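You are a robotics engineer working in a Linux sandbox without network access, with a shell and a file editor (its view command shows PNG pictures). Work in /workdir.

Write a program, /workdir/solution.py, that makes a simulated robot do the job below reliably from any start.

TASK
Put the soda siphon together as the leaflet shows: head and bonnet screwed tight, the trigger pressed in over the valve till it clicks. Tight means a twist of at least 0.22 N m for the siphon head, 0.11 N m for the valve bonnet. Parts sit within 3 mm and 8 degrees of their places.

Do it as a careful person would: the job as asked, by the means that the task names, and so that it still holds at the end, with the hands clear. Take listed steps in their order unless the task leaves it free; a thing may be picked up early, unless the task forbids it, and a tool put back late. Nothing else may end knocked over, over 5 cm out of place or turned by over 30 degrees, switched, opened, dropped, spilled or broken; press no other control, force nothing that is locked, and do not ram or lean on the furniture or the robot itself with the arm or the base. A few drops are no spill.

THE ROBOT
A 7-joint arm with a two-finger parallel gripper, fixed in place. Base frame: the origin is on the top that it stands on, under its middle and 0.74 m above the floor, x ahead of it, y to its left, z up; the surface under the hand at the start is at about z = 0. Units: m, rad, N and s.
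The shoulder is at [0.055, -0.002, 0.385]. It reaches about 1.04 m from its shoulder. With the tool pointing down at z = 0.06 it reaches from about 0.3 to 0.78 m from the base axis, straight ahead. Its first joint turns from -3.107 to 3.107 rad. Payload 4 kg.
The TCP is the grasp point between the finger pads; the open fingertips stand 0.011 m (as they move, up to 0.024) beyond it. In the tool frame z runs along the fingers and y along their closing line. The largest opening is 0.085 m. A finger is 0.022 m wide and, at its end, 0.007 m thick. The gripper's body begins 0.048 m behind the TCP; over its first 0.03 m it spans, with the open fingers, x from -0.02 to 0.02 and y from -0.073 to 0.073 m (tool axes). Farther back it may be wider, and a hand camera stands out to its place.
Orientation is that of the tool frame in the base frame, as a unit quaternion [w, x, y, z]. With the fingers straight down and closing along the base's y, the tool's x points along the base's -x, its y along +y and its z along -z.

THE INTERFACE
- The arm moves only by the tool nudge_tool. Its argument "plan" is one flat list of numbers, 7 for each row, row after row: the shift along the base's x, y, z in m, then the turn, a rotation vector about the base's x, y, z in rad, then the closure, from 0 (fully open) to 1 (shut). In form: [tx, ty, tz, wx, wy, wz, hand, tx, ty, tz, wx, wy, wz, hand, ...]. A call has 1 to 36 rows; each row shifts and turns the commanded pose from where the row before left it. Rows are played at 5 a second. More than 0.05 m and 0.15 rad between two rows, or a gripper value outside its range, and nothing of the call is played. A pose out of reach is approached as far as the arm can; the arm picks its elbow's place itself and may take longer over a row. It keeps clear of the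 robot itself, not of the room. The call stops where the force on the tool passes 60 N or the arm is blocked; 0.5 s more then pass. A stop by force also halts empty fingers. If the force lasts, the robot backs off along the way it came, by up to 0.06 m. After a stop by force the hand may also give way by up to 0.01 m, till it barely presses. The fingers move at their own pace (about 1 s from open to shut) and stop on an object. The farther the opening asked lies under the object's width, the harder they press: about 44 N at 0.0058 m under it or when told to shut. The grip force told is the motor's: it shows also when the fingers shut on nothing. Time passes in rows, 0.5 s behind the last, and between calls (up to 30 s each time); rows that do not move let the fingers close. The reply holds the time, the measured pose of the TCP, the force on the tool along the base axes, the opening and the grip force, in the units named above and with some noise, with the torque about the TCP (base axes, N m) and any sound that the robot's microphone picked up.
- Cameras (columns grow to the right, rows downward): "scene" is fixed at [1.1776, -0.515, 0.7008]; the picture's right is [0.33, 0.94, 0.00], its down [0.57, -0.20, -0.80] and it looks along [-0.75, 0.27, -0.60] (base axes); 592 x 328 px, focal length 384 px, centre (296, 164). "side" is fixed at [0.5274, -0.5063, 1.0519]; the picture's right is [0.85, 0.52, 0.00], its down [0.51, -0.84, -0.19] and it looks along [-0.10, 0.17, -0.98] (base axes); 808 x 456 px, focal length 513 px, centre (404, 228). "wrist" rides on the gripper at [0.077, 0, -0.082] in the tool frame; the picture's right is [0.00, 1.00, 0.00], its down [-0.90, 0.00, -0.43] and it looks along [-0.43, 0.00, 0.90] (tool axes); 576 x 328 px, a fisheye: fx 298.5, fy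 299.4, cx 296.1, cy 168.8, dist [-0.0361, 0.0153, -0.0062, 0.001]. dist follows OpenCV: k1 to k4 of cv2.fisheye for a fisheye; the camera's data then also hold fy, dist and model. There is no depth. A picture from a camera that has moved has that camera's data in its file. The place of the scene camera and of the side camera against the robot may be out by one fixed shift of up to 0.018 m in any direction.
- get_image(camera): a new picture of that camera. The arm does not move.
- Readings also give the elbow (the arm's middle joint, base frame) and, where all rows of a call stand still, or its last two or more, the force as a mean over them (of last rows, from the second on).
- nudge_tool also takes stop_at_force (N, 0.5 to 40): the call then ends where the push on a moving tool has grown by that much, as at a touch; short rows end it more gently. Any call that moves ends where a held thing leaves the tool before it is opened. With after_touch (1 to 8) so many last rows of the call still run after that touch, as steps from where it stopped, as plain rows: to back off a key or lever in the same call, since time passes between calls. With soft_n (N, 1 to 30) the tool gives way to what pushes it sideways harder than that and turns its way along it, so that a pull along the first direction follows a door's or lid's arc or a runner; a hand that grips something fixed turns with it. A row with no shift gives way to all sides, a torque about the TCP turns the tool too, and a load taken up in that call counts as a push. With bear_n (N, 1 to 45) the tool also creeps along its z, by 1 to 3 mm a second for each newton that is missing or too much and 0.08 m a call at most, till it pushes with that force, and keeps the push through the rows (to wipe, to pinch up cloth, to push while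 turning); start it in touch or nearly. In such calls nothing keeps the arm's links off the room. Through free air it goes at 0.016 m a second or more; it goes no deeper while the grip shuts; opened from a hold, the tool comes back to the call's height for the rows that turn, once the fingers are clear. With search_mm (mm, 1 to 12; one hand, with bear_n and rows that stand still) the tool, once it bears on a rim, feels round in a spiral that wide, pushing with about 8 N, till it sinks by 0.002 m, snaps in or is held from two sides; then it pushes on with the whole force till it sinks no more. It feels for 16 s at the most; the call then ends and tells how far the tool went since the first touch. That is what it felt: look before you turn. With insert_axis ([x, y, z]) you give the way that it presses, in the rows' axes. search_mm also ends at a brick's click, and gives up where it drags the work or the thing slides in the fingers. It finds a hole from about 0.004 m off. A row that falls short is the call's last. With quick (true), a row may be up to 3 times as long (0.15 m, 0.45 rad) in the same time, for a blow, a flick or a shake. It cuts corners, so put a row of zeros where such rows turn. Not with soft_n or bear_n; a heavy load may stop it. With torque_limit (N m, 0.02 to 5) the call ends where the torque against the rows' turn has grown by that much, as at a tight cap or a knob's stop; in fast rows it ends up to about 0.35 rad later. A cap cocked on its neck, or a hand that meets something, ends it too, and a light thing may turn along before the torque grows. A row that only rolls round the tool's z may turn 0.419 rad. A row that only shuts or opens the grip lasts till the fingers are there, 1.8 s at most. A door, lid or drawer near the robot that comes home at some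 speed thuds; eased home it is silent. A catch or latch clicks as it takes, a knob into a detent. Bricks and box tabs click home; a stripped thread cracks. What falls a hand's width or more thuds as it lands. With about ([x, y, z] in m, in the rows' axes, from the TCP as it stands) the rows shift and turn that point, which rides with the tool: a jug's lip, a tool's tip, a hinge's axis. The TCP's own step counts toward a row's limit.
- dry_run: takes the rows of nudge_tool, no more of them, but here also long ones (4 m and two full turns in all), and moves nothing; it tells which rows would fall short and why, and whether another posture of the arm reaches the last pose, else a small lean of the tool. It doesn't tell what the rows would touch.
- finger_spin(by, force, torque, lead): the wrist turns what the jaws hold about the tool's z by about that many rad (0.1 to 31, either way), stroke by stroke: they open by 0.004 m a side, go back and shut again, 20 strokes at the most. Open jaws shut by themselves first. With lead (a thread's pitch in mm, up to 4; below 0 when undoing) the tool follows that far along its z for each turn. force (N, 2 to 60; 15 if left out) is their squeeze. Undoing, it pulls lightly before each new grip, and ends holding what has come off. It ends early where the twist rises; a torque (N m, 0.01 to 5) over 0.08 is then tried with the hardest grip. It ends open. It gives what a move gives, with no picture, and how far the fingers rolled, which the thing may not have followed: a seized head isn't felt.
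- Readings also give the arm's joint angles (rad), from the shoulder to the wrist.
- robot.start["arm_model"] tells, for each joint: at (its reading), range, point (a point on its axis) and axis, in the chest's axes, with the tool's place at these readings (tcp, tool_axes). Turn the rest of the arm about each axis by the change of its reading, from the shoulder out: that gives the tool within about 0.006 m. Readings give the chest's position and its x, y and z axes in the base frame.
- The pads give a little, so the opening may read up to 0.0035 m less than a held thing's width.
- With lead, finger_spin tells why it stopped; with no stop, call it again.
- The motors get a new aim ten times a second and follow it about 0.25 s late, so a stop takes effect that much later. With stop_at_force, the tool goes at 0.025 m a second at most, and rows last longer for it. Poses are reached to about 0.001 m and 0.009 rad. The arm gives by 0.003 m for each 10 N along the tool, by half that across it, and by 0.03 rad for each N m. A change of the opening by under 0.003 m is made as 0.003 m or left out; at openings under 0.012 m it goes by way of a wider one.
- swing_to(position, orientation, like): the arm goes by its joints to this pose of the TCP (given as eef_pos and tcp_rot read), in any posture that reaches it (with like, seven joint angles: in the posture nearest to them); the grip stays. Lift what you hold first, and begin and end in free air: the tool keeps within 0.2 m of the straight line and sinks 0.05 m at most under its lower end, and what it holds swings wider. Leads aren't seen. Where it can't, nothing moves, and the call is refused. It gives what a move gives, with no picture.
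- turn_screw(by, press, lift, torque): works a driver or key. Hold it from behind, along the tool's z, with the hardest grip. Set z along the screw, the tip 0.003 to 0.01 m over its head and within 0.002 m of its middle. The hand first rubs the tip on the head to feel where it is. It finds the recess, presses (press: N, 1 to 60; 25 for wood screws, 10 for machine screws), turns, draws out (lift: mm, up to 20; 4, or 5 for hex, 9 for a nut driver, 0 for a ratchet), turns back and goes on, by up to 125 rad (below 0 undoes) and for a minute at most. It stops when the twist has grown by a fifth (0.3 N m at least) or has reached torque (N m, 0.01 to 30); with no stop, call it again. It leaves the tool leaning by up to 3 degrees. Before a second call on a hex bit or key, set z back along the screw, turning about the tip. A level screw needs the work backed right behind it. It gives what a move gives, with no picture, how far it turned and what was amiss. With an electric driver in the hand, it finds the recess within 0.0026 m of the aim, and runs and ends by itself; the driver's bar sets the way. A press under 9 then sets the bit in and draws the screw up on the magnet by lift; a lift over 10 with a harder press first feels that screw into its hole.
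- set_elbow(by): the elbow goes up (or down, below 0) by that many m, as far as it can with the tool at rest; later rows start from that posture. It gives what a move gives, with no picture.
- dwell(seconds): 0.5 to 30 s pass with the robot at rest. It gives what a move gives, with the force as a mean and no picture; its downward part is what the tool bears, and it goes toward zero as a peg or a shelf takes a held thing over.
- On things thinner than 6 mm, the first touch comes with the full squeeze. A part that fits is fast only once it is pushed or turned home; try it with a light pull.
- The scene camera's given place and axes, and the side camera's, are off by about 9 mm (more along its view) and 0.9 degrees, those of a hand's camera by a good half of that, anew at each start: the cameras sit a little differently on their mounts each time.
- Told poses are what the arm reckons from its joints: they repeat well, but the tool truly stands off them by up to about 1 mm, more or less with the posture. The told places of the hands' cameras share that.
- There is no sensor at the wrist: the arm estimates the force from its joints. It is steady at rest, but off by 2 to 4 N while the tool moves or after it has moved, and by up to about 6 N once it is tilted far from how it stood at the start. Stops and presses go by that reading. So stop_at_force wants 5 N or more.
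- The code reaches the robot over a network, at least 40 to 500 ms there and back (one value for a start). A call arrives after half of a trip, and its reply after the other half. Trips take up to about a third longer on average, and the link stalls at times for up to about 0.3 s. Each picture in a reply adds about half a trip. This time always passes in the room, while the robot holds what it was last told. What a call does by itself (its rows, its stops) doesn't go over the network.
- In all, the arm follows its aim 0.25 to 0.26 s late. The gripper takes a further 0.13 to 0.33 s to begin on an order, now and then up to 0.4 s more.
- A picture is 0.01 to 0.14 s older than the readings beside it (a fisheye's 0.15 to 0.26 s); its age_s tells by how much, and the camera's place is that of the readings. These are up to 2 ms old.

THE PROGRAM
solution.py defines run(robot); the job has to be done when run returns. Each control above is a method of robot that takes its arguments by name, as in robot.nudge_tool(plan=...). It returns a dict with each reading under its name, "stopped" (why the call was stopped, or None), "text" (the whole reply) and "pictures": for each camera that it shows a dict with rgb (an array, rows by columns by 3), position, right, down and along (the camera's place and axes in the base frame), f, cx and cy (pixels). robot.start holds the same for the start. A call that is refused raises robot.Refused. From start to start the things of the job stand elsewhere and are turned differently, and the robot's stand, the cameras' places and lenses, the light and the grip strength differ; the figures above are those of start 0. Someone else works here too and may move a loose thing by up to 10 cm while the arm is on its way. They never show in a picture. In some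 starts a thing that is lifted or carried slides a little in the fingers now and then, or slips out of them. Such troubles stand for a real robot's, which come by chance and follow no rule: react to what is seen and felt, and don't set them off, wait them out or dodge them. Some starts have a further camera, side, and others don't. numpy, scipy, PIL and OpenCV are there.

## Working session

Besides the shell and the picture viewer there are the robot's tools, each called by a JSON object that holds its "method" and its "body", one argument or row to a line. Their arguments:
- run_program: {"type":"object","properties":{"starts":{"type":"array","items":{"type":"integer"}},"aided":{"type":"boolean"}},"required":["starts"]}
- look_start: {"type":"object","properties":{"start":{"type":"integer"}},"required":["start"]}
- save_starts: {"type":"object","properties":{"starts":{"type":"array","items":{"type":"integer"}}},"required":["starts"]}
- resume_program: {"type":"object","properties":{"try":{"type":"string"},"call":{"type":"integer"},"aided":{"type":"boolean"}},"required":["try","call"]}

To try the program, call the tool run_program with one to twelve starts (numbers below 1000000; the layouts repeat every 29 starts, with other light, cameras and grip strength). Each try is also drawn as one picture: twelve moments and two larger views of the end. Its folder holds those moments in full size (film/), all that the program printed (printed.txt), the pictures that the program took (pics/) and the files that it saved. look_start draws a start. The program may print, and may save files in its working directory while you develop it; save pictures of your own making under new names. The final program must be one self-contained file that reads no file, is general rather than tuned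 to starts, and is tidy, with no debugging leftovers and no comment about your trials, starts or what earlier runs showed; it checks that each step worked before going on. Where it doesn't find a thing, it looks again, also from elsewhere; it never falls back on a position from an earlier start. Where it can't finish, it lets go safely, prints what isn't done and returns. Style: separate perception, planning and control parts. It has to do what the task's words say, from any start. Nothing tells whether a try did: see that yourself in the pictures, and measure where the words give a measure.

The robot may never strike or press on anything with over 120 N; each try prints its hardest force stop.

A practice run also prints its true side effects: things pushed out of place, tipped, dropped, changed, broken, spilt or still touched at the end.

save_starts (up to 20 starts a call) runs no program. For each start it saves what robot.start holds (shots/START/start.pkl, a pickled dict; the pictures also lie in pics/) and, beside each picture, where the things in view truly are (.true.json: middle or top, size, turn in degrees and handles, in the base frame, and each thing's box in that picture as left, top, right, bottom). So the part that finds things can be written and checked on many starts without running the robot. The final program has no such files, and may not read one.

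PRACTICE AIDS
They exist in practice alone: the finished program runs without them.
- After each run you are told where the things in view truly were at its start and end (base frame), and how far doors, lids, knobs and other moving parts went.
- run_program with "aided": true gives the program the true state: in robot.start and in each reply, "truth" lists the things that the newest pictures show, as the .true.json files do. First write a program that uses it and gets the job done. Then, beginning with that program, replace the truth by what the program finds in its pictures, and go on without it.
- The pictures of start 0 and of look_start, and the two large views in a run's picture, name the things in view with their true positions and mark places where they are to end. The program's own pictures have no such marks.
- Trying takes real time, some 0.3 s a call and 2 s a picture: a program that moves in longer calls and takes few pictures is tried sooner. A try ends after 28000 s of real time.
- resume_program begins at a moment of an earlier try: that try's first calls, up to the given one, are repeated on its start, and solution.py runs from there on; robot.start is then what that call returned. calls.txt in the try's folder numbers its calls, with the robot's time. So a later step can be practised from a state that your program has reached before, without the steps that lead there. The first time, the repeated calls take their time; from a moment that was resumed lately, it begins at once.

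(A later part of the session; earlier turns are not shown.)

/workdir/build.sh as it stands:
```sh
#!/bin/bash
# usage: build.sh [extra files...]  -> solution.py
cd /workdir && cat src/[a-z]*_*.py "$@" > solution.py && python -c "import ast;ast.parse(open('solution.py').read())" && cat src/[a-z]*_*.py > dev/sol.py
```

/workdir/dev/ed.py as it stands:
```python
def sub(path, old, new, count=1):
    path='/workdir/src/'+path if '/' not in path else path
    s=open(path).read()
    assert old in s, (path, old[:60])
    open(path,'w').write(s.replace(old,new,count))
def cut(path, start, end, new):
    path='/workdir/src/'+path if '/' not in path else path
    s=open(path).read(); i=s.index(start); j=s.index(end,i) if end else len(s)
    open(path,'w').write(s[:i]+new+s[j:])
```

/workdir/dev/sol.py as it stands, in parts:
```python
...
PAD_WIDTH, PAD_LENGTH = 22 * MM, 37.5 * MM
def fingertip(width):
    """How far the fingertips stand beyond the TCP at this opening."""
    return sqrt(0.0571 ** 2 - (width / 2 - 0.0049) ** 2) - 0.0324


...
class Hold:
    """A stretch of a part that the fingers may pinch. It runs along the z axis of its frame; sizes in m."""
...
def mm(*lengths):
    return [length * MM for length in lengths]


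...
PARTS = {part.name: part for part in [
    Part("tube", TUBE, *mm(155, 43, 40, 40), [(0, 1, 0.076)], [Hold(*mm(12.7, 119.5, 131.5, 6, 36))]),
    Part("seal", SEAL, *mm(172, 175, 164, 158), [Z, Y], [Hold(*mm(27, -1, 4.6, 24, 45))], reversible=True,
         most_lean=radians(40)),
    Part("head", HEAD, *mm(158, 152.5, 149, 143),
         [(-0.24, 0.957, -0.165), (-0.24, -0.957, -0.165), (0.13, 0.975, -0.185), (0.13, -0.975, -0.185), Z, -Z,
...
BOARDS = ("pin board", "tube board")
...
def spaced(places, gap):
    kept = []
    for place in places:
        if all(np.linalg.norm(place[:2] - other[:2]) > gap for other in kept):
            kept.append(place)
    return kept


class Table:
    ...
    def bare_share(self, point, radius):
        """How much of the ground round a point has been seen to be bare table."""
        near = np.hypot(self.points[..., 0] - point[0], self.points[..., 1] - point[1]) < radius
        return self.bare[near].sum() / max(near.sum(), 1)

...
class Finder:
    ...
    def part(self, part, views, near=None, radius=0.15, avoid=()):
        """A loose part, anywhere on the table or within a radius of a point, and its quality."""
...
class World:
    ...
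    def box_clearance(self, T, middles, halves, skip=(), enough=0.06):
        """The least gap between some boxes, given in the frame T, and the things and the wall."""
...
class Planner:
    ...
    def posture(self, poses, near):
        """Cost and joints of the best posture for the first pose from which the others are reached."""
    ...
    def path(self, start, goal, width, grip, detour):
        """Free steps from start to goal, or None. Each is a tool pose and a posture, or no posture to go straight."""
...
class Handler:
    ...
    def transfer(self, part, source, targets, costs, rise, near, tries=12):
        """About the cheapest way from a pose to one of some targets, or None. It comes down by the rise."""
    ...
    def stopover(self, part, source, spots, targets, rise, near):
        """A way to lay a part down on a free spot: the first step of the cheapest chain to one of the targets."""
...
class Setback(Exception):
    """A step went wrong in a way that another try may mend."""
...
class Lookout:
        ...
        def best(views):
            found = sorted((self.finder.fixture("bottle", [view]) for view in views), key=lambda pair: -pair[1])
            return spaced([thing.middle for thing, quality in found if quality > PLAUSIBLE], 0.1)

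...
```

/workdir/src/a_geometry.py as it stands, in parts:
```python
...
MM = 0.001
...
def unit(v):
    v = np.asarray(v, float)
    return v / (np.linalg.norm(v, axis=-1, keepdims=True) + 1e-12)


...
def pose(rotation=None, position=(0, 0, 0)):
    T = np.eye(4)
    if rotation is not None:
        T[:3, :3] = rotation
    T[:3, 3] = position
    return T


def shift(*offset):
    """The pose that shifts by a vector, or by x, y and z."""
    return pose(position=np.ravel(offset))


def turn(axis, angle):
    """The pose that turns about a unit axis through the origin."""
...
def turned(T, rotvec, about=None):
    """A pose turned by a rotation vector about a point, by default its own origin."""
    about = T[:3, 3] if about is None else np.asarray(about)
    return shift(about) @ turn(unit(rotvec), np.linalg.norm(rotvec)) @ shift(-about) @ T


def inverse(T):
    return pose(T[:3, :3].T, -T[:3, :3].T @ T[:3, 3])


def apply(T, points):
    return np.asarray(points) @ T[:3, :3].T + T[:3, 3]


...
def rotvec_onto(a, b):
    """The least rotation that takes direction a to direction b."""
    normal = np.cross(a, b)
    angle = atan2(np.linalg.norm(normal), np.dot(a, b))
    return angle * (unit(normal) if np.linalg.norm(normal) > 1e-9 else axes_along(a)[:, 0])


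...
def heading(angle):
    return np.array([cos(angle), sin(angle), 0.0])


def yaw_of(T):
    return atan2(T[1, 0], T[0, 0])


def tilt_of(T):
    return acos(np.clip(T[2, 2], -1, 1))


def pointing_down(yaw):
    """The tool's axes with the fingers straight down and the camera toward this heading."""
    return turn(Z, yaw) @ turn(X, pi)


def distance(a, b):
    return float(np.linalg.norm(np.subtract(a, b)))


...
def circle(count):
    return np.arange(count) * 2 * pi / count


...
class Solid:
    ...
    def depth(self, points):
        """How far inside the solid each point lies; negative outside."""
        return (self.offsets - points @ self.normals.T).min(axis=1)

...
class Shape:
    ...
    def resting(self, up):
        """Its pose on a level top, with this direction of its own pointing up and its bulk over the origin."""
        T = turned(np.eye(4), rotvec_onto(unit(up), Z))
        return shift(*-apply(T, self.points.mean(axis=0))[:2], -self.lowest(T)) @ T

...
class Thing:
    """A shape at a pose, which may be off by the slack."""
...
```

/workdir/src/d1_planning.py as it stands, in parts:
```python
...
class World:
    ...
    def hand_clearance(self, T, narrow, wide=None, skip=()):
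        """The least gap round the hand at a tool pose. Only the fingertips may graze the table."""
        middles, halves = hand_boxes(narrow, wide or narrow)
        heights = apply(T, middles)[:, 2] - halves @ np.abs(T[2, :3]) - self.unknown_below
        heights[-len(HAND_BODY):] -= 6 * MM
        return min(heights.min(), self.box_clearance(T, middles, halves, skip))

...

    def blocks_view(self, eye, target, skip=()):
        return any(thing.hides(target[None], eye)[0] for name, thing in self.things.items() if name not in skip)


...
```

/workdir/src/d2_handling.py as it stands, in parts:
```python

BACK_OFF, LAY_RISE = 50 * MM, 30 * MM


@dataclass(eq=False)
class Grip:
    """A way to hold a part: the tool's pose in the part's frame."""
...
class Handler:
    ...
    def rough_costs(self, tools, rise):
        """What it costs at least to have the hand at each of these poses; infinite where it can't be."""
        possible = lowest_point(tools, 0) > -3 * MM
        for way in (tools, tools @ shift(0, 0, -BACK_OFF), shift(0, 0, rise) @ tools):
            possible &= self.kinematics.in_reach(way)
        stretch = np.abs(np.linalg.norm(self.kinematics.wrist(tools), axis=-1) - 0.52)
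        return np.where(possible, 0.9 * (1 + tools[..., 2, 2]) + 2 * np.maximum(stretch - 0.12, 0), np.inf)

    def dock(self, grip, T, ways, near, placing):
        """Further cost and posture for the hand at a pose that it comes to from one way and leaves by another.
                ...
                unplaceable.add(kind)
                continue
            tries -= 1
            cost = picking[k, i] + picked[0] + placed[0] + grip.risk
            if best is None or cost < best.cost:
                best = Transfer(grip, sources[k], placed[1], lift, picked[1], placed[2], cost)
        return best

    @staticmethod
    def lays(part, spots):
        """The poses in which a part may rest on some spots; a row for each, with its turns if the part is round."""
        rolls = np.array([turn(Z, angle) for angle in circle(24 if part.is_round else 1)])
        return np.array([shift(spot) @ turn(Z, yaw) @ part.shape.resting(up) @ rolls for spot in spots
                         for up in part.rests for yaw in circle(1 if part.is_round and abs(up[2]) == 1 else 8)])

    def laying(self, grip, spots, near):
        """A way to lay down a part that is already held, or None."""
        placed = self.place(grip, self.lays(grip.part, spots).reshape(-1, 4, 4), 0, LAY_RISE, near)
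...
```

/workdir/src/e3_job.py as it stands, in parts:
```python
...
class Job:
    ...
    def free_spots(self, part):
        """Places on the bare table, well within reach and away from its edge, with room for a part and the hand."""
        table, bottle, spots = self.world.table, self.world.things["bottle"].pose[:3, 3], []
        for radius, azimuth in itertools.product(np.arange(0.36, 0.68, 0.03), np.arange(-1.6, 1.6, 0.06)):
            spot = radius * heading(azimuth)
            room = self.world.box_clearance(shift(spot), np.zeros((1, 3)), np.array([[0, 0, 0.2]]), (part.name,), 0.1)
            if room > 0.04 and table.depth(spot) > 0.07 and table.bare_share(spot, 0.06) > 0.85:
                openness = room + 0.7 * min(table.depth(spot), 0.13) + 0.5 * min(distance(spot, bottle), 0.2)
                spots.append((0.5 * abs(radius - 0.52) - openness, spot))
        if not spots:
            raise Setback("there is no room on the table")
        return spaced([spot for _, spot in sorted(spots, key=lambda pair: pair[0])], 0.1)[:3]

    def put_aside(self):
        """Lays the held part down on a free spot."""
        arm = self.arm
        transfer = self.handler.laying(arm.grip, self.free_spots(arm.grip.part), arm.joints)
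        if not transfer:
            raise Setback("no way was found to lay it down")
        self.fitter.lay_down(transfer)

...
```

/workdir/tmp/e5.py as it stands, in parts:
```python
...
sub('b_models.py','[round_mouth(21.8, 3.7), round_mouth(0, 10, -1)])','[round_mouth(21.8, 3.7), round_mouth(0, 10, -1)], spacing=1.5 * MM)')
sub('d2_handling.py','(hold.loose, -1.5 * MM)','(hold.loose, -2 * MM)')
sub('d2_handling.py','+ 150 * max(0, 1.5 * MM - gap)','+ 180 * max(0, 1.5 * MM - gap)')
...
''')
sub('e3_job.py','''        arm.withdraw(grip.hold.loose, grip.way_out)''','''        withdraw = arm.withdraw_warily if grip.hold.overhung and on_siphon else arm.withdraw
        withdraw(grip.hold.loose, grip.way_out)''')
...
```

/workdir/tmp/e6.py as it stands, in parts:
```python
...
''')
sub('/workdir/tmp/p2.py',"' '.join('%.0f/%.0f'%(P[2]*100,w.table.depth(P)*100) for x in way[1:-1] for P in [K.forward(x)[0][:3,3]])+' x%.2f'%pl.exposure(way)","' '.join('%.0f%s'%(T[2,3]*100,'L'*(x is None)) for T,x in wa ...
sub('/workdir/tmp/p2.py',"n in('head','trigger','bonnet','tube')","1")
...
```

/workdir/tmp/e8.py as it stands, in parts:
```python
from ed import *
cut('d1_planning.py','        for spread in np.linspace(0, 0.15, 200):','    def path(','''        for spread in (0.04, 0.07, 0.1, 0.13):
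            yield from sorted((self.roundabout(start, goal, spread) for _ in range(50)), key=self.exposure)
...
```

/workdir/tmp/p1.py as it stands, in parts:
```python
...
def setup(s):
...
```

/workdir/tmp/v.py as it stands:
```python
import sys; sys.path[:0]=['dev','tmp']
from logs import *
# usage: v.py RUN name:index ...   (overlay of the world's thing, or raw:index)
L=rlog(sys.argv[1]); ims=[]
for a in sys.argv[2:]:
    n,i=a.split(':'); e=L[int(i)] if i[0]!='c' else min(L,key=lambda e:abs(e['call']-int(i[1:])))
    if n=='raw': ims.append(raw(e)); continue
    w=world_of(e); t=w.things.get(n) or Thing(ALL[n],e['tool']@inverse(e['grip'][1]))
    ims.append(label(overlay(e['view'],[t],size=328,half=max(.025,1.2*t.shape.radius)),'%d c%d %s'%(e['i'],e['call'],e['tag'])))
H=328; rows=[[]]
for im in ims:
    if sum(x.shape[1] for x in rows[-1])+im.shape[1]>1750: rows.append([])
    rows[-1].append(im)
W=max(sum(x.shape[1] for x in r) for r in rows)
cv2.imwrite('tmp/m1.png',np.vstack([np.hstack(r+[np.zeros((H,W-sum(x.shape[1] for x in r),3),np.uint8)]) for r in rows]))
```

```bash
cd /workdir && sed -n 50,68p runs/035_start44/trace.txt; python tmp/v.py 035_start44 raw:c236 raw:c240 raw:c248 raw:c253 spring:c248 spring:c253; cat dev/logs.py; cat tmp/c.py; python tmp/c.py 035_start44 205 222
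```

```text
[189 449s] held stem moved [-0.2 -0.1 -0.1] rot [-0.1 -0.4  0. ] e0.60 err[-0.8  0.8 -0.3] tilt 1/0
[189 449s] drift head [ 0.2 -0.3  0. ]
[193 457s] insert z176.5
[199 469s] state_of stem home
[207 485s] note spring q1.52 n2 err[-1.9  0.6 -0.3] tilt 0/0
[207 485s] transfer spring a0 back0 up0 tilt0 g0.0 c0.4
[212 490s] confirm q1.50 err[-2.3  1.1 -0.3] tilt 0/0
[216 496s] pick w12.4 f17
[218 501s]     insert swing  [ 531.4 -380.8  154.7] F [2.0, -1.3, -0.9] tz 0.27 w12.0 ['heard: thud', 'stopped: the held thing left the tool']
[218 501s] SETBACK in insert it slipped out of the fingers
[223 513s] note spring q-1.00 n2 -
[228 524s] note spring q1.16 n2 err[-3.5 -0.1 -3.2] tilt 88/90
[236 539s] note spring q0.88 n2 err[-0.5  1.5 -2.3] tilt 97/90
[240 549s] note spring q0.94 n3 err[-0.6  1.5 -0.2] tilt 90/90
[240 549s] transfer spring NONE
[240 549s] transfer spring NONE
[240 549s] stopover NONE
[240 549s] SETBACK in bring no way was found to take it
[248 563s] note spring q1.05 n2 err[-1.3  1.1 -0.2] tilt 90/90
import sys,glob,pickle,json,time,os,copy; sys.path[:0]=['/workdir/tmp','/workdir/dev']
from data import *
ALL={**{n:p.shape for n,p in PARTS.items()},**FIXTURES,'stand':STAND}
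def rlog(run):
    L=pickle.load(open(glob.glob(f'/workdir/runs/{run}*/log.pkl')[0],'rb'))
    m=L[-1]['mount']
    for i,e in enumerate(L):
        e['i']=i; e['view']=View(e['pic'],m if e['cam']=='wrist' else None,Thing(finger_shape(e['width']),e['tool']) if e['cam']=='wrist' else None)
    return L
def world_of(e):
    w=World(); w.unknown_below=0; w.things={n:Thing(ALL[n],T,s) for n,(T,s) in e['things'].items()}; return w
def label(im,t):
    cv2.putText(im,t,(3,14),0,0.45,(0,0,0),3); cv2.putText(im,t,(3,14),0,0.45,(255,255,255),1); return im
def raw(e): return label(e['pic']['rgb'][...,::-1].copy(),'%d c%d %s'%(e['i'],e['call'],e['tag']))
import sys; sys.path[:0]=['dev','tmp']
from logs import *
C,S=pickle.load(open(glob.glob(f'runs/{sys.argv[1]}*/calls.pkl')[0],'rb'))
np.set_printoptions(precision=1,suppress=True)
for c in C:
    if int(sys.argv[2])<=c['call']<=int(sys.argv[3]):
        r=c['r']; w,x,y,z=r['tcp_rot']; T=pose(Rotation.from_quat([x,y,z,w]).as_matrix(),r['eef_pos'])
        k={a:b for a,b in c['k'].items() if a not in('plan','position','orientation','like','insert_axis')}
        if len(sys.argv)>4 and sys.argv[4]=='o' and not k: continue
        print(c['call'],c['n'][:5],len(c['k'].get('plan',[]))//7,list(k.values()),T[:3,3]*1000,'yaw %.0f tilt %.0f q7 %.2f w%.1f g%.0f'%(np.degrees(yaw_of(T)),180-np.degrees(tilt_of(T)),r['joint angles'][6],r['width']*1e3,r['grip_force']),r['contact_force'],r['wrist_torque'][2],(r['stopped'] or '')[:30])
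205 swing 0 [] [ 508.1 -391.3  119.7] yaw -30 tilt 0 q7 0.19 w10.8 g0 [-0.3, -1.4, 0.5] 0.19 
206 swing 0 [] [ 507.8 -391.2  101.5] yaw -30 tilt 0 q7 0.19 w10.8 g0 [2.1, -2.2, 1.0] 0.13 
208 nudge 1 [] [ 507.9 -391.3  101.9] yaw -30 tilt 0 q7 0.19 w30.0 g0 [2.1, -2.3, 1.0] 0.13 
209 swing 0 [] [ 508.4 -390.5  120.1] yaw -30 tilt 1 q7 0.19 w30.0 g0 [1.8, -0.8, -1.8] 0.24 
210 swing 0 [] [ 528.7 -403.7  119.4] yaw -32 tilt 0 q7 0.16 w30.0 g0 [1.4, -0.1, -1.0] 0.18 
211 swing 0 [] [ 528.9 -402.8   86.6] yaw -32 tilt 0 q7 0.16 w30.0 g0 [0.9, -1.4, -0.1] 0.09 
213 nudge 2 [] [ 528.6 -402.5   76.5] yaw -32 tilt 0 q7 0.16 w30.0 g0 [1.2, 1.2, 0.1] 0.22 
214 nudge 10 [6] [ 528.8 -402.7   36.8] yaw -32 tilt 0 q7 0.16 w30.0 g0 [1.3, 0.4, -1.3] 0.17 
215 nudge 1 [] [ 528.9 -402.7   36.7] yaw -32 tilt 0 q7 0.16 w12.4 g17 [1.2, 0.4, -1.3] 0.17 
216 nudge 4 [] [ 528.4 -403.1   67. ] yaw -32 tilt 0 q7 0.16 w12.4 g17 [0.8, -1.5, -1.1] 0.2 
217 swing 0 [] [ 528.1 -404.4  120.3] yaw -31 tilt 0 q7 0.17 w12.4 g17 [1.3, -0.4, -0.9] 0.07 
218 swing 0 [] [ 531.4 -380.8  154.7] yaw -7 tilt 0 q7 0.56 w12.0 g1 [2.0, -1.3, -0.9] 0.27 the held thing left the tool; 
219 swing 0 [] [ 547.1 -380.2  293.3] yaw -0 tilt 3 q7 0.69 w10.4 g0 [1.1, -0.8, -2.0] 0.22 
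221 swing 0 [] [ 507.3 -383.8  290.1] yaw -90 tilt 6 q7 -0.77 w10.4 g0 [2.5, -0.9, -0.7] 0.42 
222 swing 0 [] [ 463.8 -380.8  284.1] yaw -180 tilt 8 q7 -2.29 w10.4 g0 [0.2, 1.1, -0.5] 0.25 
```

View /workdir/tmp/m1.png

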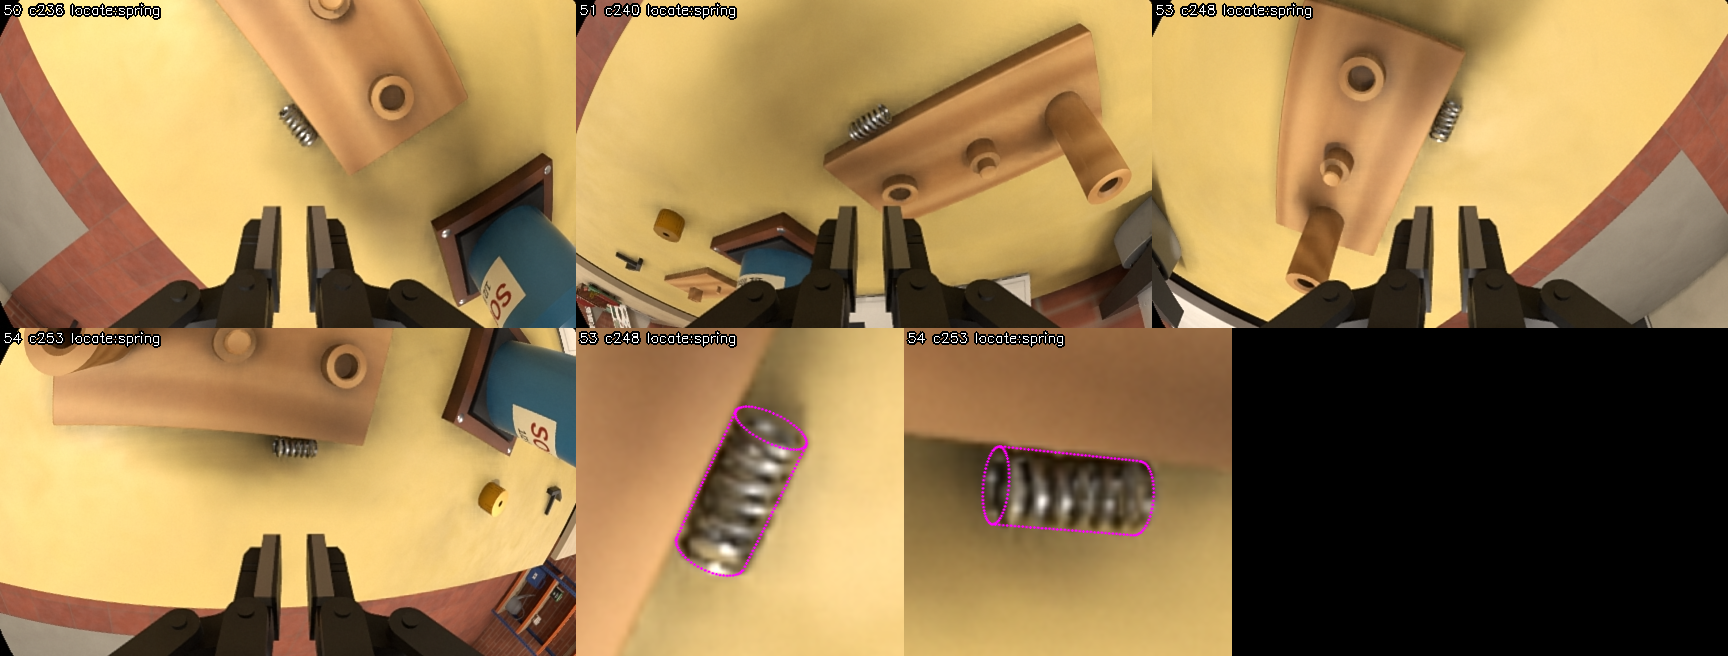

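```bash
cd /workdir && n=0; for d in runs/0[23]*_start*; do [ -f $d/printed.txt ] || continue; n=$((n+1)); if grep -q "slipped" $d/printed.txt; then echo "$d: $(grep -v '^\[' $d/printed.txt | cut -c1-70 | uniq -c | tr -s ' ' | tr '\n' '|' | cut -c1-420)"; fi; done; echo $n; ls runs | cut -d_ -f1 | uniq -c | tr '\n' ' '; cat tmp/p1.py; cat tmp/par2.sh
```

```text
runs/027_start8:  2 The head: it slipped out of the fingers.| 1 The trigger: it slipped out of the fingers.| 1 The trigger: no way was found to take it.| 1 The trigger: it doesn't click.| 1 The trigger: the trigger wasn't found.| 2 The trigger: it doesn't click.| 1 Not finished: the trigger couldn't be fitted. Still to be fitted: trig| 1 cpu 270 pics 140|
runs/029_start2:  1 The seal: it slipped out of the fingers.| 1 The seal: the fingers closed to 22.8 mm on it.| 7 The head: the head wasn't found.| 1 Not finished: the head couldn't be fitted. Still to be fitted: head, s|
runs/029_start5:  1 The stem: it slipped out of the fingers.| 1 The siphon is put together.|
runs/030_start7:  1 The head: it slipped out of the fingers.| 2 The head: it wasn't found.| 1 Not finished: the head couldn't be fitted. Still to be fitted: head, s|
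runs/031_start16:  1 The seal: it slipped out of the fingers.| 1 The head: it slipped out of the fingers.| 1 The spring: it slipped out of the fingers.| 1 The siphon is put together.|
runs/031_start7:  1 The head: it slipped out of the fingers.| 2 The head: it wasn't found.| 1 Not finished: the head couldn't be fitted. Still to be fitted: head, s|
runs/032_start21:  1 The bonnet: it slipped out of the fingers.| 1 The siphon is put together.|
runs/032_start23:  1 The seal: it slipped out of the fingers.| 2 The seal: it wasn't found.| 1 Not finished: the seal couldn't be fitted. Still to be fitted: seal, h|
runs/032_start28:  1 The seal: it slipped out of the fingers.| 1 The seal: it wasn't found.| 1 The head: it slipped out of the fingers.| 1 The bonnet: it no longer lies where it was seen.| 1 The bonnet: it slipped out of the fingers.| 1 The siphon is put together.|
runs/032_start8:  1 The spring: the fingers closed to 10.1 mm on it.| 1 The trigger: it slipped out of the fingers.| 1 The siphon is put together.|
runs/033_start28:  1 The bonnet: the fingers closed to 24.0 mm on it.| 1 The trigger: it slipped out of the fingers.| 1 The siphon is put together.|
runs/033_start31:  1 The tube: it slipped out of the fingers.| 2 The stem: it slipped out of the fingers.| 6 The stem: the fingers closed to 0.0 mm on it.| 1 The stem: it doesn't go in.| 3 The stem: the fingers closed to 0.0 mm on it.| 1 Not finished: the stem couldn't be fitted. Still to be fitted: stem, s|
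runs/033_start7:  1 The stem: it slipped out of the fingers.| 1 The siphon is put together.|
runs/035_start39:  1 The spring: it slipped out of the fingers.| 1 The siphon is put together.|
runs/035_start44:  1 The spring: it slipped out of the fingers.| 11 The spring: no way was found to take it.| 1 Not finished: the spring couldn't be fitted. Still to be fitted: sprin|
82
      1 003       1 004       1 005       1 006       1 007       1 008       1 009       1 010       1 011       1 012       1 013       1 014       1 015       1 016       1 017       1 018       1 019       1 020       1 021       1 022       1 023       1 024       2 025      12 026       1 027       3 028       6 029       8 030       8 031      12 032      12 033       1 034      12 035 import sys; sys.path[:0]=['dev','tmp']
from data import *
BJ=json.load(open('dev/bottles.json'))
for p in PARTS.values():
    t0=time.time(); g=grips_of(p); 
def setup(s):
    st=TR.start(s); w=World(); w.unknown_below=0; kin=Kinematics(st); pl=Planner(kin,w); h=Handler(pl); T=TR.truth(s)
    bx,by,byaw=BJ[str(s)]; B=shift(bx,by,0)@turn(Z,radians(byaw))
    w.things['bottle']=Thing(BOTTLE,B); w.things['holder']=Thing(HOLDER,B); w.things['leaflet']=Thing(LEAFLET,B@shift(0,0.28,0),0.004); w.wall=(B[:3,1],B[:3,1]@B[:3,3]+0.45)
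    for n,t in T.items():
        n=NAMES.get(n,n)
        if n in SH: P=tpose(n,t,SH[n]); w.things[n]=Thing(SH[n],shift(0,0,max(0,-SH[n].lowest(P)))@P)
        elif n!='bottle': P=tpose(n,t,FX[n]); P[2,3]=0; w.things[FN.get(n,n)]=Thing(FX[n],P)
    return st,w,pl,h,B
if __name__=='__main__':
  for s in map(int,sys.argv[1].split(',')):
    st,w,pl,h,B=setup(s); q=pl.posture([shift(B[0,3],B[1,3],.3)@turn(X,pi)],np.array(st['joint angles']))[1]; out=[]
    for n,p in PARTS.items():
        t0=time.time(); S=B@shift(-.0318*(n=='trigger'),0,p.release); targets=[S@turn(Z,a) for a in (circle(24) if n!='trigger' else [0])]; rise=p.entry-p.release+.012
        if n in w.things:
            src=w.things[n].pose; tr=h.transfer(p,src,targets,0,rise,q); tag=''
            if not tr:
                tr=h.stopover(p,src,[apply(B,[x,-.13,0]) for x in (-.13,.13)],targets,rise,q); tag='*'
            out.append(f"{n[:4]}{tag} "+(f"a{np.degrees(tr.grip.style[0]):.0f} b{tr.grip.style[1]*1e3:.0f} t{np.degrees(pi-tilt_of(tr.source@tr.grip.tool)):.0f} g{tr.grip.cost:.1f} c{tr.cost:.1f}" if tr else 'NONE')+f' {time.time()-t0:.0f}s')
        w.things[n]=Thing(p.shape,B@shift(-.0318*(n=='trigger'),0,p.seat),0)
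    print(s,' | '.join(out),flush=True)
#!/bin/bash
export OMP_NUM_THREADS=1; cd /workdir; s=$1; shift; (python $s $(seq -s, 0 14) "$@" > tmp/a.txt 2>&1 & python $s $(seq -s, 15 28) "$@" > tmp/b.txt 2>&1; wait); cat tmp/a.txt tmp/b.txt
```

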